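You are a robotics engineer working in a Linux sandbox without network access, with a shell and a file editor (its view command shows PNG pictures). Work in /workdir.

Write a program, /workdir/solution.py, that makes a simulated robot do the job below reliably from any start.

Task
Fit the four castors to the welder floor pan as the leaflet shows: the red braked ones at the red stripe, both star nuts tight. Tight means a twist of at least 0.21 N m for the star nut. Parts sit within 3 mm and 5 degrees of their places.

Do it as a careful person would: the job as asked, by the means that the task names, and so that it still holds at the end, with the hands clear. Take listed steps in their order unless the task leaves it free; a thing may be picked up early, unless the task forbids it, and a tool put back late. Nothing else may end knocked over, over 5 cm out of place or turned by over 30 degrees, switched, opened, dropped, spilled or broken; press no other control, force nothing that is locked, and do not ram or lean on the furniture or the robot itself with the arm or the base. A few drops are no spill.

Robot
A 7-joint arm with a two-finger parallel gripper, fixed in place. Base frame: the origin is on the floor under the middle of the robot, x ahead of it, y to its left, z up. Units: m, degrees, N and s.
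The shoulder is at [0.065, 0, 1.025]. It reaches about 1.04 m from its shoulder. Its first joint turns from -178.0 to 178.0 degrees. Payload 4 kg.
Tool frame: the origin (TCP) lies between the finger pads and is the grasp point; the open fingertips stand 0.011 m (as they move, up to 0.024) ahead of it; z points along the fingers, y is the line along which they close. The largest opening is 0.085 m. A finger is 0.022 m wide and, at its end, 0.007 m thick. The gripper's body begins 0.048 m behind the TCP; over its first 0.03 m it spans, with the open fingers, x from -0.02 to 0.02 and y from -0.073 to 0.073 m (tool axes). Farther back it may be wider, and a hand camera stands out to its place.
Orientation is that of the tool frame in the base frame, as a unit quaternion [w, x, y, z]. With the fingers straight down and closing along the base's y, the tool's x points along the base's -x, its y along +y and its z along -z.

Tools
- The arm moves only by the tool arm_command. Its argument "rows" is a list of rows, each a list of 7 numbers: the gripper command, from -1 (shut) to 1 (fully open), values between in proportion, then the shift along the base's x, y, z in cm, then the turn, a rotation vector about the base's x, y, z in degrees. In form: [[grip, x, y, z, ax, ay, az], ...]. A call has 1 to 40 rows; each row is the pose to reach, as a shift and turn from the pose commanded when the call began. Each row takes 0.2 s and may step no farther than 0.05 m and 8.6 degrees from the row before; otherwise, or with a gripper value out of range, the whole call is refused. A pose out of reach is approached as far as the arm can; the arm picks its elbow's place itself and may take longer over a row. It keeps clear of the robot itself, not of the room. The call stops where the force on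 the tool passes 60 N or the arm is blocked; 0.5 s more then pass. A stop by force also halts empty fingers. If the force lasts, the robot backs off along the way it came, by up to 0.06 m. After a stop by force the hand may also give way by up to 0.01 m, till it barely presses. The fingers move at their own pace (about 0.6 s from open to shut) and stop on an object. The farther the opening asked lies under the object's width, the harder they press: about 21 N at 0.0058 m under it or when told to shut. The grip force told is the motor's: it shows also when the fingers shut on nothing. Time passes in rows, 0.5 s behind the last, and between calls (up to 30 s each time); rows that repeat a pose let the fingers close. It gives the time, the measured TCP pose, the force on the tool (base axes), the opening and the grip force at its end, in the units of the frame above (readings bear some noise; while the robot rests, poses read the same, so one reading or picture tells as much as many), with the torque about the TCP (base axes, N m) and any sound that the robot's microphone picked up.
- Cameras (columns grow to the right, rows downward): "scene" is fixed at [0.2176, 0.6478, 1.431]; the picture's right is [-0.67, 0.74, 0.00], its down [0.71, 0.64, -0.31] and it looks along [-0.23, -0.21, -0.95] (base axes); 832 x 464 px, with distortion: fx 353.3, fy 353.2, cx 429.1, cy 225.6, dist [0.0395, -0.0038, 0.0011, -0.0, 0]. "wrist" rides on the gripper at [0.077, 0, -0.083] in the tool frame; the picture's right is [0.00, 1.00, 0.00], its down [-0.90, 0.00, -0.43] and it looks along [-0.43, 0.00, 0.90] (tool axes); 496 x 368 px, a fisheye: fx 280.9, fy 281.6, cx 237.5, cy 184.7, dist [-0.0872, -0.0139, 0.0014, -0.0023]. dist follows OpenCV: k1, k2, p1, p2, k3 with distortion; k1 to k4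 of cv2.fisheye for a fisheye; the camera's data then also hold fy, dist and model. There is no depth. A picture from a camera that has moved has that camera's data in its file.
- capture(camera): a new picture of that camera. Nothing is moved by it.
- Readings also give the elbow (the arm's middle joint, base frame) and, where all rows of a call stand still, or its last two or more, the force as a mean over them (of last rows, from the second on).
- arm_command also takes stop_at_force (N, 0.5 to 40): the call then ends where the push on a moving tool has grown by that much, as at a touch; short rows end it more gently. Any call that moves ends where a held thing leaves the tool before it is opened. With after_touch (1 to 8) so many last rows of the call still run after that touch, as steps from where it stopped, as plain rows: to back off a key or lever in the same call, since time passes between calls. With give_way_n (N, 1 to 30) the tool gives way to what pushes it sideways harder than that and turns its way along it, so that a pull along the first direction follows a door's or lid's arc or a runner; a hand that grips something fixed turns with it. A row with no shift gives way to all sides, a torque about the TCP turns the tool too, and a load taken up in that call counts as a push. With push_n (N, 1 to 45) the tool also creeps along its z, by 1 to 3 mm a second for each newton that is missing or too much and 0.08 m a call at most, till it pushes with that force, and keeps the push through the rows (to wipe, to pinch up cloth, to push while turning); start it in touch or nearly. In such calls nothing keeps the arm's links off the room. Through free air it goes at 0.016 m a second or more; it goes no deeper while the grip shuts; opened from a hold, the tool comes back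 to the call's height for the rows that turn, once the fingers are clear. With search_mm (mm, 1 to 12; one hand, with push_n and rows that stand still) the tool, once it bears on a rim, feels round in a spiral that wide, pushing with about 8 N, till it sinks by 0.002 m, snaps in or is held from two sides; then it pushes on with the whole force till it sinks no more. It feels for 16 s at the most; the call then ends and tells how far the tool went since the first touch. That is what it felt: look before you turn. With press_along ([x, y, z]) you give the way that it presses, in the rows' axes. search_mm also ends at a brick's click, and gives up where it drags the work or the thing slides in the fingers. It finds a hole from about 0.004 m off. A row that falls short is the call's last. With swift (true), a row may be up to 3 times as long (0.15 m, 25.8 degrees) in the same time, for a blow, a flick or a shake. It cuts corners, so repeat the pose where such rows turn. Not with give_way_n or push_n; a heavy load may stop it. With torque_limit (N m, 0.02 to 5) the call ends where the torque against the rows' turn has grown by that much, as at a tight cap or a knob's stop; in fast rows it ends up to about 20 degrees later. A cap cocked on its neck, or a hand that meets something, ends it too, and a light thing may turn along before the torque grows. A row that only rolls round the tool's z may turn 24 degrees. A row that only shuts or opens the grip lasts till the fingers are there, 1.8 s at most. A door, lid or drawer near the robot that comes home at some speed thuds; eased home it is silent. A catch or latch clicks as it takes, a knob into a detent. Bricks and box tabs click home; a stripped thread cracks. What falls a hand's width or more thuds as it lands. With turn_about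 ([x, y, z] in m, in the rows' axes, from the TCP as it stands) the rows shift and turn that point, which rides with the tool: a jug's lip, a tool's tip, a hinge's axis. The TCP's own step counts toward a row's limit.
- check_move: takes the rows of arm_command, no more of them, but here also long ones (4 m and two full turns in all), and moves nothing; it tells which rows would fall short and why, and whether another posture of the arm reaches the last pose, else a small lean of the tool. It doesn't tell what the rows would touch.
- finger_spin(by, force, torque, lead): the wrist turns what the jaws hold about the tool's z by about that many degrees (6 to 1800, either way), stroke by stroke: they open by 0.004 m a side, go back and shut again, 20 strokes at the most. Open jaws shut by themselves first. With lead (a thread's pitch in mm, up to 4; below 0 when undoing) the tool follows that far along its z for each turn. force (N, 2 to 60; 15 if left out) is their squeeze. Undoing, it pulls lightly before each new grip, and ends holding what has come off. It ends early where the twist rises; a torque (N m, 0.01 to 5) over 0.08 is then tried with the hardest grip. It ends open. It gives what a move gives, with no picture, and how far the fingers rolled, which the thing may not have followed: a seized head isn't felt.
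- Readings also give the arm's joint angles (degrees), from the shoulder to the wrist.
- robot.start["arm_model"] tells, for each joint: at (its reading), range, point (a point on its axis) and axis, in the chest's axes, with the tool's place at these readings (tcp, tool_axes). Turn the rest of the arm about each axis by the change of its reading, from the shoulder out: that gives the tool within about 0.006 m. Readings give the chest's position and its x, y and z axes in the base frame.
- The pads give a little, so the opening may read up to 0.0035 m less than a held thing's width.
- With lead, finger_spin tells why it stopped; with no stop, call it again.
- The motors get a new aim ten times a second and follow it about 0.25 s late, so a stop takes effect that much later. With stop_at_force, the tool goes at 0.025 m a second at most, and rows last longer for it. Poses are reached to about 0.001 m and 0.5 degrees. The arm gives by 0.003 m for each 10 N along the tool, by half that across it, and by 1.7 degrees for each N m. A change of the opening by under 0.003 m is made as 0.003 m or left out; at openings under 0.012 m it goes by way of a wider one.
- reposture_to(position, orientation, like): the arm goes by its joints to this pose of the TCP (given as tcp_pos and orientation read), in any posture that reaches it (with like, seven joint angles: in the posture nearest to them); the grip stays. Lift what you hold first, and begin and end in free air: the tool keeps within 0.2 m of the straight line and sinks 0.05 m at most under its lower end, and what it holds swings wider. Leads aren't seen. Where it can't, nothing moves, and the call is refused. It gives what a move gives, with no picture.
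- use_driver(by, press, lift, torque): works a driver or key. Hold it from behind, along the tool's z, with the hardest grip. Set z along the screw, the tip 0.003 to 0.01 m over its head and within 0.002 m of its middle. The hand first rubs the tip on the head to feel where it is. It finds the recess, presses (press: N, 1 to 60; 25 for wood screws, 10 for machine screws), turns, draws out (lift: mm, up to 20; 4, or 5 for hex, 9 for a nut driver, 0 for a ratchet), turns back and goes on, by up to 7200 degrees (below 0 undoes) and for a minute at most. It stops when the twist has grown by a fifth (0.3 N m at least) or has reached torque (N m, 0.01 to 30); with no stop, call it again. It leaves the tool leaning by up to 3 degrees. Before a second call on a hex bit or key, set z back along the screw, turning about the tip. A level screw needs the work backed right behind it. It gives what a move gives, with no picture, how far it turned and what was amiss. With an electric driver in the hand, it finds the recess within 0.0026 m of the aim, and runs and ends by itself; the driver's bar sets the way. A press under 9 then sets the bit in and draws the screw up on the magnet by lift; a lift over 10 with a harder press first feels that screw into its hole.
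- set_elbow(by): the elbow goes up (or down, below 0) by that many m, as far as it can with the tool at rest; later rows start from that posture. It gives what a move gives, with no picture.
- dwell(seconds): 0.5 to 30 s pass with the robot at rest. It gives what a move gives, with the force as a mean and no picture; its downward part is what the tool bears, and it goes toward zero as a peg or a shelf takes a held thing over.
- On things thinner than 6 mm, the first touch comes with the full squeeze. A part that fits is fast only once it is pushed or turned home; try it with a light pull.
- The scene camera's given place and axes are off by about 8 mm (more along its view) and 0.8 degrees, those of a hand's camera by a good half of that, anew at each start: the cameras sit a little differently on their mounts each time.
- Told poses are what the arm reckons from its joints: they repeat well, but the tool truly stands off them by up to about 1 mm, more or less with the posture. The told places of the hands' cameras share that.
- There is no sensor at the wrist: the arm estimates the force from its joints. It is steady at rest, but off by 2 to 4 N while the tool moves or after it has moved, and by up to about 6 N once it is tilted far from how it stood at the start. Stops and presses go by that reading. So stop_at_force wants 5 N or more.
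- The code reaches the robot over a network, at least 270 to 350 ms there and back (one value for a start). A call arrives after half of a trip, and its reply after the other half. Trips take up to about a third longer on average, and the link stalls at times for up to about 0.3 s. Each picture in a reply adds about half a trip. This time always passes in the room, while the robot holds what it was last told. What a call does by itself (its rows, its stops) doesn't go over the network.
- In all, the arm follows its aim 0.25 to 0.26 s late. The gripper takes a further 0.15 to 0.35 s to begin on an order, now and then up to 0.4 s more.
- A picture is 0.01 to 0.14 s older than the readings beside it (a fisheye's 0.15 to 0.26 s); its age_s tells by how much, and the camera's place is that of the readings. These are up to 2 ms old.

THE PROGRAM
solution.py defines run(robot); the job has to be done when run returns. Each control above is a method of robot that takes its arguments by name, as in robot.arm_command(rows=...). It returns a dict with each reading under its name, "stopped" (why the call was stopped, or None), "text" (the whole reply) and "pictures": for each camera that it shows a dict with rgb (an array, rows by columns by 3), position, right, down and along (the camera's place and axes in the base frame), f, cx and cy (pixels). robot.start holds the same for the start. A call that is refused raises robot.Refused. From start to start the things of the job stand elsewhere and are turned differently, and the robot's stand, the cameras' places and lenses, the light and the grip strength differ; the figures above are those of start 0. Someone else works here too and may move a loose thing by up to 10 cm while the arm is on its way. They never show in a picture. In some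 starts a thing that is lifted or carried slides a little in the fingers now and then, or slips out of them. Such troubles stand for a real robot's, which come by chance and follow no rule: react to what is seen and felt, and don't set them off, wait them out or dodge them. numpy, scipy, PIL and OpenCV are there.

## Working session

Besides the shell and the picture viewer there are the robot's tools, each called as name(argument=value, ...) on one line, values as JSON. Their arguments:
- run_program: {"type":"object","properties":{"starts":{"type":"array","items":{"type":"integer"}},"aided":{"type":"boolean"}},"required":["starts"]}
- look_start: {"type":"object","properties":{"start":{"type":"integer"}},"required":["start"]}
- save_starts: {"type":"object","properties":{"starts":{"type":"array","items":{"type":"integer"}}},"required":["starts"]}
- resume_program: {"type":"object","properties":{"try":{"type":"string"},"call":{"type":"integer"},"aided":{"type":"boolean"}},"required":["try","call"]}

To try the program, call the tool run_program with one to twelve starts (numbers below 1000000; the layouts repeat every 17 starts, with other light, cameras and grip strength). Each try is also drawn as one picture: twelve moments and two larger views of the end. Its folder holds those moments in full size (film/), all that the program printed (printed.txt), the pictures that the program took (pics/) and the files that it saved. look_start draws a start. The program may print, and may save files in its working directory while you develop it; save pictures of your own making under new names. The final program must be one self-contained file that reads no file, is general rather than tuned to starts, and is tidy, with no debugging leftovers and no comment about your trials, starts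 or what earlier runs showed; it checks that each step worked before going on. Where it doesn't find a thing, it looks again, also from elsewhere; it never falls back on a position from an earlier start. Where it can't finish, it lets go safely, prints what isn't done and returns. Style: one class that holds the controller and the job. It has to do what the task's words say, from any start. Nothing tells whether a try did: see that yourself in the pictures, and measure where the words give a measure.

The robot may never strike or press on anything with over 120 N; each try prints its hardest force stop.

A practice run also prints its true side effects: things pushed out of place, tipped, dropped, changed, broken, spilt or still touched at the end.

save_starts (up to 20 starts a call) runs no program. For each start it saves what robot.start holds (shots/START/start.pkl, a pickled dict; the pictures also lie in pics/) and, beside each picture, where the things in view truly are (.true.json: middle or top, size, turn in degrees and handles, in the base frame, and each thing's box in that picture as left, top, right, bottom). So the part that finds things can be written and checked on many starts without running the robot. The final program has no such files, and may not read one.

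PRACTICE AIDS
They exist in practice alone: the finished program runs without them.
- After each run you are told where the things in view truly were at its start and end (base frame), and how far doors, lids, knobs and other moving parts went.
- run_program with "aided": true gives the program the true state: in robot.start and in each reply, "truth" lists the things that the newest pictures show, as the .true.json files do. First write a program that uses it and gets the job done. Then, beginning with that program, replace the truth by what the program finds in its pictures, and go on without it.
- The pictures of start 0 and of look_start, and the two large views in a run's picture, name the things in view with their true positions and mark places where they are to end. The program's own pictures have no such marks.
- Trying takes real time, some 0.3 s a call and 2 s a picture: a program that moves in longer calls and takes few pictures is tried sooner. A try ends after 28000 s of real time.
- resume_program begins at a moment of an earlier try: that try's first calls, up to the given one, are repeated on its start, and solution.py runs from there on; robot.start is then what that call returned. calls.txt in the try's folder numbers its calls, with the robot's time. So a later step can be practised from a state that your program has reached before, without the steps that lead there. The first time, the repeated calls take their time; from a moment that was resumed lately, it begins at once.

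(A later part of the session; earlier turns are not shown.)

View /workdir/tmp/m.png

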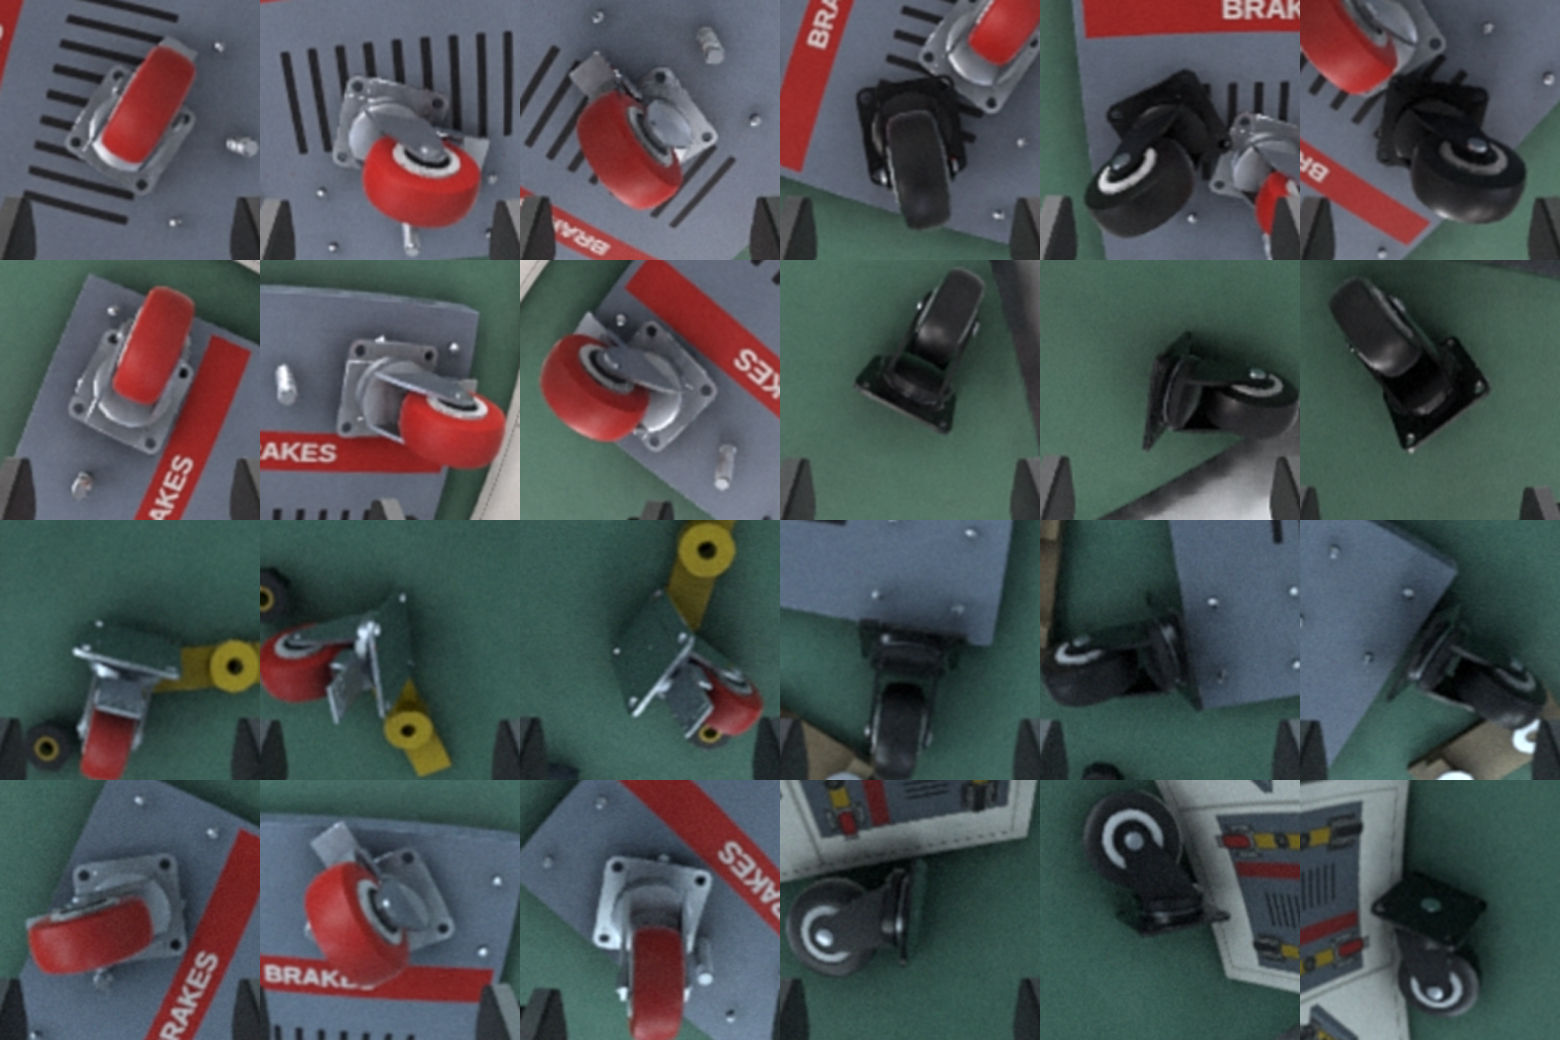

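run_program(starts=[34,35,36,37,38,39,40,41,42,43,44,45], aided=true)

```text
start 34: the program ran to its end; ended at 1564 s after 742 calls; force stops 0; side effects: none; picture: runs/018_start34/film.png
truly, at the start (base frame, m): welder floor pan middle [0.388, 0.551, 0.756], turned -45.0 degrees; braked castor middle [0.461, 0.359, 0.732], turned 81.0 degrees; braked castor middle [0.162, 0.685, 0.732], turned 103.0 degrees; clamp bar middle [0.06, 0.649, 0.739], turned 19.0 degrees; wide washer middle [0.267, 0.418, 0.746], turned -42.0 degrees; plain castor middle [0.255, 0.704, 0.732], turned -146.0 degrees; plain castor middle [0.578, 0.386, 0.732], turned -19.0 degrees; clamp bar middle [0.382, 0.256, 0.739], turned -171.0 degrees; wide washer middle [0.311, 0.38, 0.746], turned -42.0 degrees; star nut middle [0.12, 0.563, 0.736], turned 61.0 degrees; star nut middle [0.271, 0.324, 0.736], turned -121.0 degrees; braked castor wheel middle [0.463, 0.373, 0.771], turned to -0.0 degrees (shut 0.0, open 360.0); braked castor fork middle [0.462, 0.364, 0.752], turned to 0.0 degrees (shut 0.0, open 360.0); washer rest middle [0.289, 0.399, 0.737], turned -42.0 degrees; braked castor pedal middle [0.466, 0.393, 0.742], turned to -0.0 degrees (shut 0.0, open 24.0); plain castor wheel middle [0.591, 0.381, 0.771], turned to -0.0 degrees (shut 0.0, open 360.0)
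truly, at the end (base frame, m): welder floor pan middle [0.392, 0.55, 0.756], turned -46.0 degrees; braked castor middle [0.376, 0.66, 0.752], turned 44.0 degrees; braked castor middle [0.281, 0.568, 0.752], turned -136.0 degrees; clamp bar middle [0.329, 0.615, 0.76], turned -45.0 degrees; plain castor middle [0.408, 0.44, 0.752], turned -136.0 degrees; plain castor middle [0.502, 0.532, 0.752], turned 44.0 degrees; clamp bar middle [0.455, 0.486, 0.76], turned 135.0 degrees; star nut middle [0.329, 0.614, 0.778], turned 69.0 degrees; star nut middle [0.455, 0.486, 0.778], turned -162.0 degrees; plain castor wheel middle [0.512, 0.542, 0.791], turned to -1.1 degrees (shut 0.0, open 360.0); plain castor wheel middle [0.397, 0.43, 0.791], turned to -7.0 degrees (shut 0.0, open 360.0); plain castor fork middle [0.506, 0.535, 0.772], turned to 0.3 degrees (shut 0.0, open 360.0); plain castor fork middle [0.404, 0.437, 0.772], turned to -1.3 degrees (shut 0.0, open 360.0); braked castor wheel middle [0.386, 0.67, 0.791], turned to -1.0 degrees (shut 0.0, open 360.0); braked castor wheel middle [0.271, 0.559, 0.791], turned to 6.8 degrees (shut 0.0, open 360.0); braked castor fork middle [0.379, 0.664, 0.772], turned to 0.5 degrees (shut 0.0, open 360.0)
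truly, parts that move: braked castor wheel turns from 0 (shut) to 360 (open) degrees: -0 at the start, -1 to 22.2 on the way, -1 at the end; braked castor fork turns from 0 (shut) to 360 (open) degrees: 0 at the start, -0.4 to 3.3 on the way, 0.5 at the end; braked castor pedal turns from 0 (shut) to 24 (open) degrees: -0 at the start, -0 to -0 on the way, -0 at the end; plain castor wheel turns from 0 (shut) to 360 (open) degrees: -0 at the start, -6.1 to -0 on the way, -6.1 at the end; plain castor fork turns from 0 (shut) to 360 (open) degrees: 0 at the start, -1.3 to 0.5 on the way, -1.3 at the end; braked castor wheel turns from 0 (shut) to 360 (open) degrees: 16.1 at the start, 16.1 to 16.1 on the way, 16.1 at the end; braked castor wheel turns from 0 (shut) to 360 (open) degrees: -0 at the start, -0 to 0.2 on the way, 0.1 at the end; braked castor wheel turns from 0 (shut) to 360 (open) degrees: 15.7 at the start, 15.7 to 15.7 on the way, 15.7 at the end
SETBACK 299 the arm did not get through (stopped in row 1: t | SETBACK 449 the clamp bar does not sit in its place | SETBACK 1084 no star nut was found | SETBACK 1113 no star nut was found | DONE

start 35: the program ran to its end; ended at 1724 s after 754 calls; force stops 0; side effects: none; picture: runs/018_start35/film.png
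truly, at the start (base frame, m): welder floor pan middle [0.311, 0.513, 0.756], turned -49.0 degrees; braked castor middle [0.438, 0.366, 0.732], turned -150.0 degrees; braked castor middle [0.068, 0.612, 0.732], turned -106.0 degrees; clamp bar middle [0.169, 0.707, 0.739], turned 52.0 degrees; wide washer middle [0.179, 0.387, 0.746], turned -36.0 degrees; plain castor middle [0.242, 0.741, 0.732], turned -124.0 degrees; plain castor middle [0.514, 0.407, 0.732], turned 20.0 degrees; clamp bar middle [0.441, 0.194, 0.739], turned 179.0 degrees; wide washer middle [0.225, 0.353, 0.746], turned -36.0 degrees; star nut middle [0.083, 0.443, 0.736], turned 51.0 degrees; star nut middle [0.388, 0.28, 0.736], turned -24.0 degrees; braked castor wheel middle [0.426, 0.359, 0.771], turned to -0.0 degrees (shut 0.0, open 360.0); braked castor pedal middle [0.408, 0.349, 0.742], turned to -0.0 degrees (shut 0.0, open 24.0); braked castor fork middle [0.434, 0.363, 0.752], turned to 0.0 degrees (shut 0.0, open 360.0); plain castor wheel middle [0.528, 0.412, 0.771], turned to -0.0 degrees (shut 0.0, open 360.0); plain castor fork middle [0.519, 0.409, 0.752], turned to 0.0 degrees (shut 0.0, open 360.0)
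truly, at the end (base frame, m): welder floor pan middle [0.314, 0.514, 0.756], turned -49.0 degrees; braked castor middle [0.206, 0.538, 0.752], turned -139.0 degrees; braked castor middle [0.305, 0.624, 0.752], turned 41.0 degrees; clamp bar middle [0.373, 0.445, 0.76], turned -49.0 degrees; plain castor middle [0.323, 0.403, 0.752], turned -139.0 degrees; plain castor middle [0.423, 0.489, 0.752], turned 41.0 degrees; clamp bar middle [0.256, 0.582, 0.76], turned 132.0 degrees; star nut middle [0.373, 0.446, 0.778], turned 52.0 degrees; star nut middle [0.256, 0.582, 0.778], turned -16.0 degrees; plain castor wheel middle [0.434, 0.498, 0.791], turned to -0.3 degrees (shut 0.0, open 360.0); plain castor wheel middle [0.313, 0.394, 0.791], turned to -1.2 degrees (shut 0.0, open 360.0); plain castor fork middle [0.427, 0.492, 0.772], turned to 0.1 degrees (shut 0.0, open 360.0); plain castor fork middle [0.32, 0.4, 0.772], turned to 1.0 degrees (shut 0.0, open 360.0); braked castor wheel middle [0.196, 0.529, 0.791], turned to 0.0 degrees (shut 0.0, open 360.0); braked castor wheel middle [0.316, 0.634, 0.791], turned to -0.1 degrees (shut 0.0, open 360.0); braked castor fork middle [0.309, 0.628, 0.772], turned to 0.2 degrees (shut 0.0, open 360.0)
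truly, parts that move: braked castor wheel turns from 0 (shut) to 360 (open) degrees: -0 at the start, -0.6 to 0.8 on the way, 0 at the end; braked castor pedal turns from 0 (shut) to 24 (open) degrees: -0 at the start, -0 to -0 on the way, -0 at the end; braked castor fork turns from 0 (shut) to 360 (open) degrees: 0 at the start, -0.7 to 1.8 on the way, 0.2 at the end; plain castor wheel turns from 0 (shut) to 360 (open) degrees: -0 at the start, -1.2 to 0.6 on the way, -1.2 at the end; plain castor fork turns from 0 (shut) to 360 (open) degrees: 0 at the start, 0 to 1.4 on the way, 1 at the end; braked castor wheel turns from 0 (shut) to 360 (open) degrees: -0 at the start, -0 to -0 on the way, -0 at the end; braked castor wheel turns from 0 (shut) to 360 (open) degrees: -0 at the start, -0 to -0 on the way, -0 at the end; braked castor wheel turns from 0 (shut) to 360 (open) degrees: -0.1 at the start, -0.1 to -0.1 on the way, -0.1 at the end
SETBACK 190 the braked castor does not sit in its place | SETBACK 263 the braked castor is not where it was | SETBACK 566 the clamp bar is not where it was | SETBACK 1662 the star nut does not get tight | DONE

start 36: the program ran to its end; ended at 1968 s after 871 calls; force stops 0; side effects: none; picture: runs/018_start36/film.png
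truly, at the start (base frame, m): welder floor pan middle [0.326, 0.466, 0.756], turned -44.0 degrees; braked castor middle [0.379, 0.226, 0.732], turned 32.0 degrees; braked castor middle [0.17, 0.584, 0.732], turned -47.0 degrees; clamp bar middle [0.095, 0.744, 0.739], turned 142.0 degrees; wide washer middle [0.171, 0.421, 0.746], turned -43.0 degrees; plain castor middle [0.371, 0.678, 0.732], turned 115.0 degrees; plain castor middle [0.617, 0.365, 0.732], turned -133.0 degrees; clamp bar middle [0.456, 0.576, 0.739], turned -137.0 degrees; wide washer middle [0.213, 0.381, 0.746], turned -43.0 degrees; star nut middle [0.067, 0.482, 0.736], turned -167.0 degrees; star nut middle [0.29, 0.295, 0.736], turned -157.0 degrees; braked castor wheel middle [0.18, 0.574, 0.771], turned to -0.0 degrees (shut 0.0, open 360.0); braked castor fork middle [0.174, 0.58, 0.752], turned to 0.0 degrees (shut 0.0, open 360.0); washer rest middle [0.192, 0.401, 0.737], turned -43.0 degrees; braked castor pedal middle [0.194, 0.559, 0.742], turned to -0.0 degrees (shut 0.0, open 24.0); brass outlet guide middle [-0.019, 0.7, 0.746], turned 45.0 degrees
truly, at the end (base frame, m): welder floor pan middle [0.337, 0.465, 0.756], turned -45.0 degrees; braked castor middle [0.32, 0.575, 0.752], turned 45.0 degrees; braked castor middle [0.227, 0.482, 0.752], turned -135.0 degrees; clamp bar middle [0.401, 0.4, 0.76], turned 132.0 degrees; plain castor middle [0.447, 0.448, 0.752], turned 45.0 degrees; plain castor middle [0.354, 0.355, 0.752], turned -135.0 degrees; clamp bar middle [0.274, 0.529, 0.76], turned 134.0 degrees; star nut middle [0.273, 0.528, 0.778], turned -157.0 degrees; star nut middle [0.4, 0.401, 0.778], turned -155.0 degrees; plain castor wheel middle [0.344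, 0.345, 0.791], turned to -1.6 degrees (shut 0.0, open 360.0); plain castor wheel middle [0.457, 0.457, 0.791], turned to -2.0 degrees (shut 0.0, open 360.0); plain castor fork middle [0.35, 0.351, 0.772], turned to 1.5 degrees (shut 0.0, open 360.0); plain castor fork middle [0.451, 0.451, 0.772], turned to -0.2 degrees (shut 0.0, open 360.0); braked castor wheel middle [0.331, 0.584, 0.791], turned to -1.5 degrees (shut 0.0, open 360.0); braked castor wheel middle [0.217, 0.472, 0.791], turned to 0.3 degrees (shut 0.0, open 360.0); braked castor fork middle [0.223, 0.478, 0.772], turned to 1.3 degrees (shut 0.0, open 360.0)
truly, parts that move: braked castor wheel turns from 0 (shut) to 360 (open) degrees: -0 at the start, -1.5 to 0.2 on the way, -1.5 at the end; braked castor fork turns from 0 (shut) to 360 (open) degrees: 0 at the start, -4.5 to 1.4 on the way, 1.3 at the end; braked castor pedal turns from 0 (shut) to 24 (open) degrees: -0 at the start, -0 to -0 on the way, -0 at the end; braked castor wheel turns from 0 (shut) to 360 (open) degrees: -0 at the start, -0 to -0 on the way, 0 at the end; braked castor wheel turns from 0 (shut) to 360 (open) degrees: -0 at the start, -0 to -0 on the way, -0 at the end; plain castor wheel turns from 0 (shut) to 360 (open) degrees: -0 at the start, -1.9 to -0 on the way, -1.9 at the end; braked castor pedal turns from 0 (shut) to 24 (open) degrees: -0 at the start, -0 to -0 on the way, -0 at the end; braked castor pedal turns from 0 (shut) to 24 (open) degrees: -0 at the start, -0 to -0 on the way, -0 at the end
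SETBACK 987 the star nut does not get tight | SETBACK 1137 no star nut was found | SETBACK 1168 no star nut was found | SETBACK 1680 the star nut does not get tight | DONE

start 37: the program ran to its end; ended at 1417 s after 663 calls; force stops 0; side effects: none; picture: runs/018_start37/film.png
truly, at the start (base frame, m): welder floor pan middle [0.5, 0.562, 0.756], turned -71.0 degrees; braked castor middle [0.59, 0.35, 0.732], turned 117.0 degrees; braked castor middle [0.259, 0.683, 0.732], turned -141.0 degrees; clamp bar middle [0.167, 0.596, 0.739], turned 7.0 degrees; wide washer middle [0.276, 0.502, 0.746], turned -42.0 degrees; plain castor middle [0.339, 0.76, 0.732], turned 167.0 degrees; plain castor middle [0.66, 0.253, 0.732], turned 76.0 degrees; clamp bar middle [0.547, 0.211, 0.739], turned 27.0 degrees; wide washer middle [0.319, 0.463, 0.746], turned -42.0 degrees; star nut middle [0.37, 0.406, 0.736], turned -44.0 degrees; star nut middle [0.391, 0.307, 0.736], turned -101.0 degrees; braked castor wheel middle [0.584, 0.363, 0.771], turned to -0.0 degrees (shut 0.0, open 360.0); washer rest middle [0.297, 0.483, 0.737], turned -42.0 degrees; braked castor fork middle [0.588, 0.355, 0.752], turned to 0.0 degrees (shut 0.0, open 360.0); braked castor pedal middle [0.574, 0.381, 0.742], turned to -0.0 degrees (shut 0.0, open 24.0); plain castor wheel middle [0.663, 0.267, 0.771], turned to -0.0 degrees (shut 0.0, open 360.0)
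truly, at the end (base frame, m): welder floor pan middle [0.504, 0.56, 0.756], turned -71.0 degrees; braked castor middle [0.537, 0.667, 0.752], turned 19.0 degrees; braked castor middle [0.412, 0.624, 0.752], turned -161.0 degrees; clamp bar middle [0.474, 0.645, 0.76], turned 110.0 degrees; plain castor middle [0.595, 0.496, 0.752], turned 19.0 degrees; plain castor middle [0.47, 0.454, 0.752], turned -161.0 degrees; clamp bar middle [0.533, 0.475, 0.76], turned 110.0 degrees; star nut middle [0.533, 0.475, 0.778], turned -66.0 degrees; star nut middle [0.475, 0.645, 0.778], turned -103.0 degrees; braked castor wheel middle [0.399, 0.619, 0.791], turned to -1.3 degrees (shut 0.0, open 360.0); braked castor fork middle [0.408, 0.622, 0.772], turned to 1.0 degrees (shut 0.0, open 360.0); braked castor wheel middle [0.55, 0.671, 0.791], turned to -1.6 degrees (shut 0.0, open 360.0); braked castor pedal middle [0.38, 0.612, 0.762], turned to -0.0 degrees (shut 0.0, open 24.0); braked castor fork middle [0.541, 0.668, 0.772], turned to 1.3 degrees (shut 0.0, open 360.0); plain castor wheel middle [0.457, 0.45, 0.791], turned to -2.5 degrees (shut 0.0, open 360.0); plain castor fork middle [0.466, 0.452, 0.772], turned to 0.2 degrees (shut 0.0, open 360.0)
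truly, parts that move: braked castor wheel turns from 0 (shut) to 360 (open) degrees: -0 at the start, -0.7 to 0.2 on the way, -0.7 at the end; braked castor fork turns from 0 (shut) to 360 (open) degrees: 0 at the start, -0.2 to 1.3 on the way, 1.1 at the end; braked castor pedal turns from 0 (shut) to 24 (open) degrees: -0 at the start, -0 to -0 on the way, -0 at the end; plain castor wheel turns from 0 (shut) to 360 (open) degrees: -0 at the start, -2.5 to 23.3 on the way, -2.5 at the end; braked castor wheel turns from 0 (shut) to 360 (open) degrees: -0 at the start, -0 to -0 on the way, -0 at the end; braked castor wheel turns from 0 (shut) to 360 (open) degrees: -0 at the start, -0 to -0 on the way, -0 at the end; plain castor fork turns from 0 (shut) to 360 (open) degrees: 0 at the start, -0.6 to 0.2 on the way, 0.2 at the end; braked castor pedal turns from 0 (shut) to 24 (open) degrees: -0 at the start, -0 to -0 on the way, -0 at the end
DONE

start 38: the program ran to its end; ended at 805 s after 290 calls; force stops 0; side effects: none; picture: runs/018_start38/film.png
truly, at the start (base frame, m): welder floor pan middle [0.409, 0.453, 0.756], turned -47.0 degrees; braked castor middle [0.545, 0.271, 0.732], turned -121.0 degrees; braked castor middle [0.257, 0.571, 0.732], turned -72.0 degrees; clamp bar middle [0.078, 0.581, 0.739], turned 122.0 degrees; wide washer middle [0.356, 0.292, 0.746], turned -50.0 degrees; plain castor middle [0.215, 0.648, 0.732], turned -47.0 degrees; plain castor middle [0.61, 0.385, 0.732], turned -54.0 degrees; clamp bar middle [0.531, 0.13, 0.739], turned 167.0 degrees; wide washer middle [0.393, 0.248, 0.746], turned -50.0 degrees; star nut middle [0.197, 0.514, 0.736], turned -93.0 degrees; star nut middle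 [0.416, 0.167, 0.736], turned -35.0 degrees; braked castor wheel middle [0.261, 0.558, 0.771], turned to -0.0 degrees (shut 0.0, open 360.0); braked castor pedal middle [0.267, 0.538, 0.742], turned to -0.0 degrees (shut 0.0, open 24.0); braked castor fork middle [0.258, 0.566, 0.752], turned to 0.0 degrees (shut 0.0, open 360.0); washer rest middle [0.375, 0.27, 0.737], turned -50.0 degrees; plain castor wheel middle [0.224, 0.637, 0.771], turned to -0.0 degrees (shut 0.0, open 360.0)
truly, at the end (base frame, m): welder floor pan middle [0.409, 0.453, 0.756], turned -47.0 degrees; braked castor middle [0.299, 0.474, 0.752], turned -138.0 degrees; braked castor middle [0.371, 0.416, 0.752], turned -92.0 degrees; clamp bar middle [0.078, 0.581, 0.739], turned 122.0 degrees; wide washer middle [0.356, 0.292, 0.746], turned -50.0 degrees; plain castor middle [0.215, 0.648, 0.732], turned -47.0 degrees; plain castor middle [0.61, 0.385, 0.732], turned -54.0 degrees; clamp bar middle [0.531, 0.13, 0.739], turned 167.0 degrees; wide washer middle [0.393, 0.248, 0.746], turned -50.0 degrees; star nut middle [0.197, 0.514, 0.736], turned -93.0 degrees; star nut middle [0.416, 0.167, 0.736], turned -35.0 degrees; braked castor wheel middle [0.289, 0.464, 0.791], turned to -0.0 degrees (shut 0.0, open 360.0); plain castor wheel middle [0.224, 0.637, 0.771], turned to -0.0 degrees (shut 0.0, open 360.0); braked castor fork middle [0.296, 0.47, 0.772], turned to 0.7 degrees (shut 0.0, open 360.0); brass outlet guide middle [0.052, 0.629, 0.746], turned 45.0 degrees; plain castor fork middle [0.218, 0.644, 0.752], turned to 0.0 degrees (shut 0.0, open 360.0)
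truly, parts that move: braked castor wheel turns from 0 (shut) to 360 (open) degrees: -0 at the start, -0 to 0.5 on the way, -0 at the end; braked castor pedal turns from 0 (shut) to 24 (open) degrees: -0 at the start, -0 to -0 on the way, -0 at the end; braked castor fork turns from 0 (shut) to 360 (open) degrees: 0 at the start, -0.1 to 1.1 on the way, 0.7 at the end; plain castor wheel turns from 0 (shut) to 360 (open) degrees: -0 at the start, -0 to -0 on the way, -0 at the end; braked castor wheel turns from 0 (shut) to 360 (open) degrees: -0 at the start, -0 to -0 on the way, -0 at the end; braked castor wheel turns from 0 (shut) to 360 (open) degrees: -0 at the start, -0 to -0 on the way, -0 at the end; plain castor fork turns from 0 (shut) to 360 (open) degrees: 0 at the start, 0 to 0 on the way, 0 at the end; braked castor wheel turns from 0 (shut) to 360 (open) degrees: 0.5 at the start, 0.5 to 0.5 on the way, 0.5 at the end
SETBACK 101 the arm did not get through (stopped in row 7: t | SETBACK 213 no braked castor was found | SETBACK 240 no braked castor was found | SETBACK 297 no braked castor was found | SETBACK 352 no braked castor was found | SETBACK 410 no braked castor was found | SETBACK 465 no braked castor was

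start 39: the program ran to its end; ended at 1355 s after 607 calls; force stops 0; side effects: none; picture: runs/018_start39/film.png
truly, at the start (base frame, m): welder floor pan middle [0.357, 0.544, 0.756], turned 15.0 degrees; braked castor middle [0.446, 0.265, 0.732], turned 64.0 degrees; braked castor middle [0.094, 0.632, 0.732], turned 16.0 degrees; clamp bar middle [0.188, 0.8, 0.739], turned -43.0 degrees; wide washer middle [0.156, 0.423, 0.746], turned -48.0 degrees; plain castor middle [0.216, 0.687, 0.732], turned 48.0 degrees; plain castor middle [0.474, 0.378, 0.732], turned -107.0 degrees; clamp bar middle [0.542, 0.257, 0.739], turned 133.0 degrees; wide washer middle [0.195, 0.38, 0.746], turned -48.0 degrees; star nut middle [0.07, 0.527, 0.736], turned -130.0 degrees; star nut middle [0.344, 0.206, 0.736], turned 4.0 degrees; braked castor wheel middle [0.452, 0.278, 0.771], turned to -0.0 degrees (shut 0.0, open 360.0); braked castor fork middle [0.448, 0.27, 0.752], turned to 0.0 degrees (shut 0.0, open 360.0); braked castor pedal middle [0.461, 0.296, 0.742], turned to -0.0 degrees (shut 0.0, open 24.0); plain castor wheel middle [0.47, 0.365, 0.771], turned to -0.0 degrees (shut 0.0, open 360.0); plain castor fork middle [0.473, 0.373, 0.752], turned to 0.0 degrees (shut 0.0, open 360.0)
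truly, at the end (base frame, m): welder floor pan middle [0.364, 0.546, 0.756], turned 15.0 degrees; braked castor middle [0.26, 0.586, 0.752], turned 105.0 degrees; braked castor middle [0.294, 0.459, 0.752], turned -75.0 degrees; clamp bar middle [0.451, 0.568, 0.76], turned 16.0 degrees; plain castor middle [0.434, 0.633, 0.752], turned 105.0 degrees; plain castor middle [0.468, 0.505, 0.752], turned -75.0 degrees; clamp bar middle [0.276, 0.523, 0.76], turned -164.0 degrees; star nut middle [0.451, 0.569, 0.778], turned 155.0 degrees; star nut middle [0.277, 0.523, 0.778], turned -96.0 degrees; plain castor wheel middle [0.471, 0.491, 0.791], turned to -0.3 degrees (shut 0.0, open 360.0); plain castor fork middle [0.469, 0.5, 0.772], turned to 0.5 degrees (shut 0.0, open 360.0); plain castor wheel middle [0.43, 0.646, 0.791], turned to -0.1 degrees (shut 0.0, open 360.0); plain castor fork middle [0.433, 0.637, 0.772], turned to -0.7 degrees (shut 0.0, open 360.0); braked castor wheel middle [0.298, 0.446, 0.791], turned to -0.3 degrees (shut 0.0, open 360.0); braked castor fork middle [0.295, 0.454, 0.772], turned to 2.3 degrees (shut 0.0, open 360.0); braked castor wheel middle [0.257, 0.6, 0.791], turned to -0.1 degrees (shut 0.0, open 360.0)
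truly, parts that move: braked castor wheel turns from 0 (shut) to 360 (open) degrees: -0 at the start, -0.3 to -0 on the way, -0.3 at the end; braked castor fork turns from 0 (shut) to 360 (open) degrees: 0 at the start, -1.8 to 2.3 on the way, 2.3 at the end; braked castor pedal turns from 0 (shut) to 24 (open) degrees: -0 at the start, -0 to -0 on the way, -0 at the end; plain castor wheel turns from 0 (shut) to 360 (open) degrees: -0 at the start, -0.1 to -0 on the way, -0.1 at the end; plain castor fork turns from 0 (shut) to 360 (open) degrees: 0 at the start, -0.4 to 0.3 on the way, 0.3 at the end; plain castor wheel turns from 0 (shut) to 360 (open) degrees: -0 at the start, -0 to -0 on the way, -0 at the end; plain castor fork turns from 0 (shut) to 360 (open) degrees: 0 at the start, 0 to 0 on the way, 0 at the end; plain castor wheel turns from 0 (shut) to 360 (open) degrees: -0 at the start, -0 to -0 on the way, -0 at the end
DONE

start 40: the program ran to its end; ended at 2775 s after 1261 calls; force stops 0; side effects: none; picture: runs/018_start40/film.png
truly, at the start (base frame, m): welder floor pan middle [0.364, 0.478, 0.756], turned 132.0 degrees; braked castor middle [0.503, 0.299, 0.732], turned -166.0 degrees; braked castor middle [0.216, 0.626, 0.732], turned 174.0 degrees; clamp bar middle [0.187, 0.454, 0.739], turned 55.0 degrees; wide washer middle [0.22, 0.374, 0.746], turned -45.0 degrees; plain castor middle [0.29, 0.769, 0.732], turned 98.0 degrees; plain castor middle [0.629, 0.364, 0.732], turned 155.0 degrees; clamp bar middle [0.384, 0.235, 0.739], turned -80.0 degrees; wide washer middle [0.261, 0.333, 0.746], turned -45.0 degrees; star nut middle [0.142, 0.405, 0.736], turned -27.0 degrees; star nut middle [0.326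, 0.297, 0.736], turned 37.0 degrees; braked castor wheel middle [0.489, 0.295, 0.771], turned to -0.0 degrees (shut 0.0, open 360.0); braked castor pedal middle [0.469, 0.291, 0.742], turned to -0.0 degrees (shut 0.0, open 24.0); braked castor fork middle [0.498, 0.297, 0.752], turned to 0.0 degrees (shut 0.0, open 360.0)
truly, at the end (base frame, m): welder floor pan middle [0.36, 0.48, 0.756], turned 131.0 degrees; braked castor middle [0.37, 0.37, 0.752], turned -139.0 degrees; braked castor middle [0.469, 0.456, 0.752], turned 41.0 degrees; clamp bar middle [0.301, 0.549, 0.761], turned -47.0 degrees; plain castor middle [0.351, 0.591, 0.752], turned 41.0 degrees; plain castor middle [0.252, 0.505, 0.752], turned -139.0 degrees; clamp bar middle [0.42, 0.412, 0.76], turned -56.0 degrees; wide washer middle [0.301, 0.548, 0.77], turned -74.0 degrees; star nut middle [0.419, 0.413, 0.778], turned -119.0 degrees; star nut middle [0.326, 0.297, 0.736], turned 37.0 degrees; plain castor wheel middle [0.241, 0.496, 0.791], turned to -1.6 degrees (shut 0.0, open 360.0); plain castor fork middle [0.248, 0.502, 0.772], turned to 1.3 degrees (shut 0.0, open 360.0); braked castor wheel middle [0.359, 0.361, 0.791], turned to 0.4 degrees (shut 0.0, open 360.0); braked castor fork middle [0.366, 0.367, 0.772], turned to -1.4 degrees (shut 0.0, open 360.0); washer rest middle [0.24, 0.354, 0.737], turned -45.0 degrees; braked castor pedal middle [0.343, 0.348, 0.762], turned to -0.0 degrees (shut 0.0, open 24.0)
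truly, parts that move: braked castor wheel turns from 0 (shut) to 360 (open) degrees: -0 at the start, -1.5 to 0.5 on the way, 0.4 at the end; braked castor pedal turns from 0 (shut) to 24 (open) degrees: -0 at the start, -0 to -0 on the way, -0 at the end; braked castor fork turns from 0 (shut) to 360 (open) degrees: 0 at the start, -1.5 to 0.8 on the way, -1.4 at the end; plain castor wheel turns from 0 (shut) to 360 (open) degrees: -0 at the start, -1.6 to 0.3 on the way, -1.6 at the end; braked castor wheel turns from 0 (shut) to 360 (open) degrees: -0 at the start, -0 to -0 on the way, -0 at the end; braked castor wheel turns from 0 (shut) to 360 (open) degrees: -0 at the start, -0 to -0 on the way, -0 at the end; braked castor fork turns from 0 (shut) to 360 (open) degrees: 0 at the start, 0 to 0 on the way, 0 at the end; braked castor fork turns from 0 (shut) to 360 (open) degrees: 0 at the start, 0 to 0 on the way, 0 at the end
SETBACK 379 the plain castor does not sit in its place | SETBACK 571 the clamp bar is not where it was | SETBACK 1310 the star nut does not get tight | SETBACK 1770 the star nut does not get tight | SETBACK 2274 the star nut does not get tight | SETBACK 2325 the arm did not get through (None) | SETB

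start 41: the program ran to its end; ended at 1200 s after 613 calls; force stops 0; side effects: none; picture: runs/018_start41/film.png
truly, at the start (base frame, m): welder floor pan middle [0.402, 0.552, 0.756], turned -41.0 degrees; braked castor middle [0.433, 0.284, 0.732], turned 28.0 degrees; braked castor middle [0.16, 0.558, 0.732], turned -87.0 degrees; clamp bar middle [0.117, 0.665, 0.739], turned 97.0 degrees; wide washer middle [0.243, 0.421, 0.746], turned -50.0 degrees; plain castor middle [0.238, 0.725, 0.732], turned -79.0 degrees; plain castor middle [0.542, 0.379, 0.732], turned -16.0 degrees; clamp bar middle [0.328, 0.291, 0.739], turned -133.0 degrees; wide washer middle [0.281, 0.377, 0.746], turned -50.0 degrees; star nut middle [0.213, 0.498, 0.736], turned 6.0 degrees; star nut middle [0.482, 0.335, 0.736], turned 160.0 degrees; braked castor wheel middle [0.446, 0.291, 0.771], turned to -0.0 degrees (shut 0.0, open 360.0); braked castor fork middle [0.438, 0.287, 0.752], turned to 0.0 degrees (shut 0.0, open 360.0); braked castor pedal middle [0.464, 0.3, 0.742], turned to -0.0 degrees (shut 0.0, open 24.0)
truly, at the end (base frame, m): welder floor pan middle [0.402, 0.552, 0.756], turned -42.0 degrees; braked castor middle [0.378, 0.66, 0.752], turned 48.0 degrees; braked castor middle [0.291, 0.562, 0.752], turned -132.0 degrees; clamp bar middle [0.335, 0.612, 0.761], turned 140.0 degrees; wide washer middle [0.469, 0.492, 0.77], turned -36.0 degrees; plain castor middle [0.425, 0.443, 0.752], turned -132.0 degrees; plain castor middle [0.513, 0.54, 0.752], turned 48.0 degrees; clamp bar middle [0.468, 0.491, 0.761], turned -40.0 degrees; wide washer middle [0.156, 0.438, 0.731], turned -78.0 degrees; star nut middle [0.213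, 0.498, 0.736], turned 6.0 degrees; star nut middle [0.482, 0.335, 0.736], turned 160.0 degrees; washer rest middle [0.262, 0.399, 0.737], turned -50.0 degrees; braked castor pedal middle [0.269, 0.536, 0.762], turned to -0.0 degrees (shut 0.0, open 24.0); braked castor wheel middle [0.282, 0.552, 0.791], turned to -0.3 degrees (shut 0.0, open 360.0); braked castor fork middle [0.288, 0.559, 0.772], turned to 1.2 degrees (shut 0.0, open 360.0); plain castor wheel middle [0.415, 0.432, 0.791], turned to -0.3 degrees (shut 0.0, open 360.0)
truly, parts that move: braked castor wheel turns from 0 (shut) to 360 (open) degrees: -0 at the start, -0.3 to 1 on the way, -0.3 at the end; braked castor fork turns from 0 (shut) to 360 (open) degrees: 0 at the start, -0.4 to 1.2 on the way, 1.2 at the end; braked castor pedal turns from 0 (shut) to 24 (open) degrees: -0 at the start, -0 to -0 on the way, -0 at the end; plain castor wheel turns from 0 (shut) to 360 (open) degrees: -0 at the start, -0.3 to 0.5 on the way, -0.3 at the end; plain castor fork turns from 0 (shut) to 360 (open) degrees: 0 at the start, -0.4 to 0.4 on the way, 0.2 at the end; plain castor wheel turns from 0 (shut) to 360 (open) degrees: -0 at the start, -0 to -0 on the way, -0 at the end; plain castor wheel turns from 0 (shut) to 360 (open) degrees: -0 at the start, -0 to -0 on the way, -0 at the end; braked castor wheel turns from 0 (shut) to 360 (open) degrees: 0 at the start, 0 to 0 on the way, 0 at the end
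SETBACK 360 the clamp bar does not sit in its place | SETBACK 574 no washer can be reached | SETBACK 650 the washer is not where it was | SETBACK 762 the fingers missed the washer | SETBACK 814 the washer could not be lifted (stopped in row 4 | SETBACK 867 the fingers missed the washer | SETBACK 921

start 42: the program ran to its end; ended at 2244 s after 943 calls; force stops 0; side effects: none; picture: runs/018_start42/film.png
truly, at the start (base frame, m): welder floor pan middle [0.404, 0.496, 0.756], turned -41.0 degrees; braked castor middle [0.348, 0.307, 0.732], turned 93.0 degrees; braked castor middle [0.168, 0.573, 0.732], turned -166.0 degrees; clamp bar middle [0.117, 0.504, 0.739], turned -109.0 degrees; wide washer middle [0.218, 0.386, 0.746], turned -55.0 degrees; plain castor middle [0.294, 0.677, 0.732], turned -26.0 degrees; plain castor middle [0.589, 0.368, 0.732], turned -41.0 degrees; clamp bar middle [0.488, 0.175, 0.739], turned 157.0 degrees; wide washer middle [0.251, 0.338, 0.746], turned -55.0 degrees; star nut middle [0.152, 0.416, 0.736], turned 58.0 degrees; star nut middle [0.269, 0.432, 0.736], turned 136.0 degrees; braked castor wheel middle [0.155, 0.569, 0.771], turned to -0.0 degrees (shut 0.0, open 360.0); braked castor pedal middle [0.135, 0.564, 0.742], turned to -0.0 degrees (shut 0.0, open 24.0); braked castor fork middle [0.164, 0.572, 0.752], turned to 0.0 degrees (shut 0.0, open 360.0); brass outlet guide middle [0.017, 0.664, 0.746], turned 45.0 degrees; grooved feed roll middle [-0.042, 0.7, 0.736], turned -45.0 degrees
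truly, at the end (base frame, m): welder floor pan middle [0.403, 0.497, 0.756], turned -42.0 degrees; braked castor middle [0.381, 0.606, 0.752], turned 48.0 degrees; braked castor middle [0.292, 0.51, 0.752], turned -132.0 degrees; clamp bar middle [0.469, 0.437, 0.76], turned 133.0 degrees; plain castor middle [0.425, 0.389, 0.752], turned -132.0 degrees; plain castor middle [0.514, 0.485, 0.752], turned 48.0 degrees; clamp bar middle [0.336, 0.558, 0.76], turned 139.0 degrees; star nut middle [0.337, 0.558, 0.778], turned -74.0 degrees; star nut middle [0.469, 0.437, 0.778], turned 30.0 degrees; plain castor wheel middle [0.415, 0.378, 0.791], turned to -0.6 degrees (shut 0.0, open 360.0); plain castor wheel middle [0.524, 0.496, 0.791], turned to -2.3 degrees (shut 0.0, open 360.0); plain castor fork middle [0.421, 0.385, 0.772], turned to -0.3 degrees (shut 0.0, open 360.0); plain castor fork middle [0.518, 0.489, 0.772], turned to 0.5 degrees (shut 0.0, open 360.0); braked castor wheel middle [0.39, 0.617, 0.791], turned to -1.8 degrees (shut 0.0, open 360.0); braked castor wheel middle [0.283, 0.499, 0.791], turned to 0.1 degrees (shut 0.0, open 360.0); braked castor fork middle [0.384, 0.61, 0.772], turned to 1.3 degrees (shut 0.0, open 360.0)
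truly, parts that move: braked castor wheel turns from 0 (shut) to 360 (open) degrees: -0 at the start, -1.7 to 0.4 on the way, 0.1 at the end; braked castor pedal turns from 0 (shut) to 24 (open) degrees: -0 at the start, -0 to -0 on the way, -0 at the end; braked castor fork turns from 0 (shut) to 360 (open) degrees: 0 at the start, -1 to 1.3 on the way, 1.3 at the end; plain castor wheel turns from 0 (shut) to 360 (open) degrees: -0 at the start, -2.1 to 0.1 on the way, -0.7 at the end; plain castor fork turns from 0 (shut) to 360 (open) degrees: 0 at the start, -1 to 0.7 on the way, -0.2 at the end; braked castor wheel turns from 0 (shut) to 360 (open) degrees: -0 at the start, -0 to -0 on the way, -0 at the end; braked castor wheel turns from 0 (shut) to 360 (open) degrees: -0 at the start, -0 to -0 on the way, -0 at the end; braked castor wheel turns from 0 (shut) to 360 (open) degrees: -0 at the start, -0 to -0 on the way, -0 at the end
SETBACK 1507 the star nut does not get tight | SETBACK 1949 the star nut does not get tight | DONE

start 43: the program ran to its end; ended at 1129 s after 521 calls; force stops 0; side effects: none; picture: runs/018_start43/film.png
truly, at the start (base frame, m): welder floor pan middle [0.415, 0.612, 0.756], turned -53.0 degrees; braked castor middle [0.46, 0.349, 0.732], turned -17.0 degrees; braked castor middle [0.211, 0.704, 0.732], turned 137.0 degrees; clamp bar middle [0.078, 0.683, 0.739], turned 81.0 degrees; wide washer middle [0.245, 0.483, 0.746], turned -61.0 degrees; plain castor middle [0.226, 0.808, 0.732], turned -53.0 degrees; plain castor middle [0.666, 0.46, 0.732], turned 49.0 degrees; clamp bar middle [0.587, 0.416, 0.739], turned 25.0 degrees; wide washer middle [0.273, 0.432, 0.746], turned -61.0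 degrees; star nut middle [0.212, 0.606, 0.736], turned -143.0 degrees; star nut middle [0.354, 0.407, 0.736], turned -23.0 degrees; washer rest middle [0.259, 0.458, 0.737], turned -61.0 degrees; braked castor wheel middle [0.473, 0.345, 0.771], turned to -0.0 degrees (shut 0.0, open 360.0); braked castor fork middle [0.465, 0.347, 0.752], turned to 0.0 degrees (shut 0.0, open 360.0); braked castor wheel middle [0.201, 0.714, 0.771], turned to -0.0 degrees (shut 0.0, open 360.0); braked castor fork middle [0.207, 0.707, 0.752], turned to 0.0 degrees (shut 0.0, open 360.0)
truly, at the end (base frame, m): welder floor pan middle [0.414, 0.613, 0.756], turned -54.0 degrees; braked castor middle [0.308, 0.646, 0.752], turned -144.0 degrees; braked castor middle [0.414, 0.724, 0.752], turned 36.0 degrees; clamp bar middle [0.078, 0.683, 0.739], turned 81.0 degrees; wide washer middle [0.245, 0.483, 0.746], turned -61.0 degrees; plain castor middle [0.415, 0.501, 0.752], turned -144.0 degrees; plain castor middle [0.521, 0.58, 0.752], turned 36.0 degrees; clamp bar middle [0.587, 0.416, 0.739], turned 25.0 degrees; wide washer middle [0.273, 0.432, 0.746], turned -61.0 degrees; star nut middle [0.212, 0.606, 0.736], turned -143.0 degrees; star nut middle [0.354, 0.407, 0.736], turned -23.0 degrees; plain castor wheel middle [0.403, 0.493, 0.791], turned to -0.2 degrees (shut 0.0, open 360.0); plain castor fork middle [0.41, 0.498, 0.772], turned to -0.9 degrees (shut 0.0, open 360.0); washer rest middle [0.259, 0.458, 0.737], turned -61.0 degrees; braked castor wheel middle [0.297, 0.638, 0.791], turned to 0.2 degrees (shut 0.0, open 360.0); braked castor pedal middle [0.281, 0.626, 0.762], turned to -0.0 degrees (shut 0.0, open 24.0)
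truly, parts that move: braked castor wheel turns from 0 (shut) to 360 (open) degrees: -0 at the start, -0 to -0 on the way, -0 at the end; braked castor fork turns from 0 (shut) to 360 (open) degrees: 0 at the start, 0 to 0 on the way, 0 at the end; braked castor wheel turns from 0 (shut) to 360 (open) degrees: -0 at the start, -0 to -0 on the way, -0 at the end; braked castor fork turns from 0 (shut) to 360 (open) degrees: 0 at the start, 0 to 0 on the way, 0 at the end; braked castor fork turns from 0 (shut) to 360 (open) degrees: 0 at the start, -1.2 to 0.3 on the way, 0.3 at the end; braked castor pedal turns from 0 (shut) to 24 (open) degrees: -0 at the start, -0 to -0 on the way, -0 at the end; braked castor wheel turns from 0 (shut) to 360 (open) degrees: -0 at the start, -0 to 0.2 on the way, 0.2 at the end; plain castor wheel turns from 0 (shut) to 360 (open) degrees: -0 at the start, -0.2 to 0.6 on the way, -0.2 at the end
SETBACK 256 the fingers missed the plain castor | SETBACK 444 the arm did not get through (stopped in row 4: t | SETBACK 513 the arm did not get through (stopped in row 2: t | SETBACK 581 the arm did not get through (stopped in row 2: t | SETBACK 649 the arm did not get through (stopped in row 2: t

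start 44: the program ran to its end; ended at 2039 s after 932 calls; force stops 0; side effects: none; picture: runs/018_start44/film.png
truly, at the start (base frame, m): welder floor pan middle [0.4, 0.513, 0.756], turned -45.0 degrees; braked castor middle [0.45, 0.306, 0.732], turned 45.0 degrees; braked castor middle [0.135, 0.685, 0.732], turned -41.0 degrees; clamp bar middle [0.211, 0.586, 0.739], turned -73.0 degrees; wide washer middle [0.297, 0.323, 0.746], turned -42.0 degrees; plain castor middle [0.282, 0.78, 0.732], turned 105.0 degrees; plain castor middle [0.59, 0.417, 0.732], turned 145.0 degrees; clamp bar middle [0.477, 0.186, 0.739], turned 30.0 degrees; wide washer middle [0.34, 0.284, 0.746], turned -42.0 degrees; star nut middle [0.221, 0.331, 0.736], turned -85.0 degrees; star nut middle [0.267, 0.381, 0.736], turned 89.0 degrees; braked castor wheel middle [0.46, 0.316, 0.771], turned to -0.0 degrees (shut 0.0, open 360.0); braked castor fork middle [0.453, 0.31, 0.752], turned to 0.0 degrees (shut 0.0, open 360.0); braked castor pedal middle [0.474, 0.33, 0.742], turned to -0.0 degrees (shut 0.0, open 24.0); washer rest middle [0.318, 0.304, 0.737], turned -42.0 degrees; plain castor wheel middle [0.578, 0.425, 0.771], turned to -0.0 degrees (shut 0.0, open 360.0)
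truly, at the end (base frame, m): welder floor pan middle [0.408, 0.513, 0.756], turned -47.0 degrees; braked castor middle [0.395, 0.624, 0.752], turned 43.0 degrees; braked castor middle [0.298, 0.534, 0.752], turned -136.0 degrees; clamp bar middle [0.347, 0.58, 0.76], turned -52.0 degrees; wide washer middle [0.47, 0.448, 0.77], turned -63.0 degrees; plain castor middle [0.517, 0.493, 0.752], turned 43.0 degrees; plain castor middle [0.422, 0.403, 0.752], turned -137.0 degrees; clamp bar middle [0.469, 0.447, 0.761], turned 135.0 degrees; star nut middle [0.221, 0.331, 0.736], turned -85.0 degrees; star nut middle [0.346, 0.579, 0.778], turned -52.0 degrees; braked castor wheel middle [0.288, 0.525, 0.791], turned to -3.8 degrees (shut 0.0, open 360.0); braked castor fork middle [0.295, 0.531, 0.772], turned to -0.2 degrees (shut 0.0, open 360.0); braked castor pedal middle [0.273, 0.511, 0.762], turned to -0.0 degrees (shut 0.0, open 24.0); brass outlet guide middle [0.052, 0.7, 0.746], turned 45.0 degrees; thumb nut middle [0.113, 0.764, 0.736], turned -45.0 degrees; grooved feed roll middle [-0.007, 0.735, 0.736], turned -45.0 degrees
truly, parts that move: braked castor wheel turns from 0 (shut) to 360 (open) degrees: -0 at the start, -3.8 to 0.5 on the way, -3.8 at the end; braked castor fork turns from 0 (shut) to 360 (open) degrees: 0 at the start, -3 to 0.8 on the way, -0.2 at the end; braked castor pedal turns from 0 (shut) to 24 (open) degrees: -0 at the start, -0 to -0 on the way, -0 at the end; plain castor wheel turns from 0 (shut) to 360 (open) degrees: -0 at the start, -3.7 to 0.4 on the way, -3.7 at the end; plain castor fork turns from 0 (shut) to 360 (open) degrees: 0 at the start, -0.1 to 0.9 on the way, 0.9 at the end; braked castor wheel turns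 from 0 (shut) to 360 (open) degrees: -0.4 at the start, -0.4 to -0.4 on the way, -0.4 at the end; braked castor wheel turns from 0 (shut) to 360 (open) degrees: -0 at the start, -0 to -0 on the way, -0 at the end; braked castor wheel turns from 0 (shut) to 360 (open) degrees: -0.4 at the start, -0.4 to -0.4 on the way, -0.4 at the end
SETBACK 348 the clamp bar does not sit in its place | SETBACK 1089 the star nut does not get tight | SETBACK 1542 the star nut does not get tight | SETBACK 1770 no star nut can be reached | SETBACK 1801 no star nut can be reached | SETBACK 1835 no star nut can be reached | SETBACK 1866 no star nut c

start 45: the program ran to its end; ended at 1444 s after 717 calls; force stops 0; side effects: none; picture: runs/018_start45/film.png
truly, at the start (base frame, m): welder floor pan middle [0.353, 0.523, 0.756], turned -144.0 degrees; braked castor middle [0.504, 0.402, 0.732], turned 16.0 degrees; braked castor middle [0.099, 0.597, 0.732], turned -177.0 degrees; clamp bar middle [0.088, 0.446, 0.739], turned 50.0 degrees; wide washer middle [0.225, 0.358, 0.746], turned -44.0 degrees; plain castor middle [0.239, 0.739, 0.732], turned 178.0 degrees; plain castor middle [0.573, 0.507, 0.732], turned 24.0 degrees; clamp bar middle [0.566, 0.271, 0.739], turned 156.0 degrees; wide washer middle [0.267, 0.318, 0.746], turned -44.0 degrees; star nut middle [0.138, 0.381, 0.736], turned 165.0 degrees; star nut middle [0.431, 0.303, 0.736], turned 100.0 degrees; washer rest middle [0.246, 0.338, 0.737], turned -44.0 degrees; braked castor wheel middle [0.517, 0.406, 0.771], turned to -0.0 degrees (shut 0.0, open 360.0); braked castor fork middle [0.508, 0.403, 0.752], turned to 0.0 degrees (shut 0.0, open 360.0); braked castor pedal middle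 [0.537, 0.412, 0.742], turned to -0.0 degrees (shut 0.0, open 24.0); plain castor wheel middle [0.586, 0.513, 0.771], turned to -0.0 degrees (shut 0.0, open 360.0)
truly, at the end (base frame, m): welder floor pan middle [0.355, 0.526, 0.756], turned -144.0 degrees; braked castor middle [0.389, 0.633, 0.752], turned 126.0 degrees; braked castor middle [0.466, 0.525, 0.752], turned -54.0 degrees; clamp bar middle [0.427, 0.579, 0.761], turned 38.0 degrees; plain castor middle [0.32, 0.421, 0.752], turned -54.0 degrees; plain castor middle [0.243, 0.528, 0.752], turned 126.0 degrees; clamp bar middle [0.282, 0.474, 0.76], turned -143.0 degrees; wide washer middle [0.428, 0.579, 0.77], turned -7.0 degrees; star nut middle [0.138, 0.381, 0.736], turned 165.0 degrees; star nut middle [0.282, 0.474, 0.778], turned 83.0 degrees; plain castor wheel middle [0.235, 0.539, 0.791], turned to -2.9 degrees (shut 0.0, open 360.0); brass outlet guide middle [0.017, 0.664, 0.746], turned 45.0 degrees; plain castor fork middle [0.24, 0.532, 0.772], turned to -0.3 degrees (shut 0.0, open 360.0); thumb nut middle [0.078, 0.728, 0.736], turned -45.0 degrees; grooved feed roll middle [-0.042, 0.7, 0.736], turned -45.0 degrees; green pressure roll middle [0.014, 0.757, 0.736], turned -45.0 degrees
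truly, parts that move: braked castor wheel turns from 0 (shut) to 360 (open) degrees: -0 at the start, -0 to 1 on the way, 0.8 at the end; braked castor fork turns from 0 (shut) to 360 (open) degrees: 0 at the start, -1.4 to 0.9 on the way, 0.7 at the end; braked castor pedal turns from 0 (shut) to 24 (open) degrees: -0 at the start, -0 to -0 on the way, -0 at the end; plain castor wheel turns from 0 (shut) to 360 (open) degrees: -0 at the start, -3 to 22.3 on the way, -2.9 at the end; plain castor fork turns from 0 (shut) to 360 (open) degrees: 0 at the start, -0.5 to 0.4 on the way, -0.3 at the end; plain castor wheel turns from 0 (shut) to 360 (open) degrees: -0 at the start, -0 to -0 on the way, -0 at the end; plain castor wheel turns from 0 (shut) to 360 (open) degrees: -0 at the start, -0 to -0 on the way, -0 at the end; braked castor wheel turns from 0 (shut) to 360 (open) degrees: -0 at the start, -0.1 to -0 on the way, -0.1 at the end
SETBACK 248 the plain castor could not be lifted (stopped in | SETBACK 582 the fingers met something on the way to the wash | SETBACK 1146 no star nut can be reached | SETBACK 1176 no star nut can be reached | SETBACK 1206 no star nut can be reached | SETBACK 1241 no star nut can be reached | SETBAC
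```

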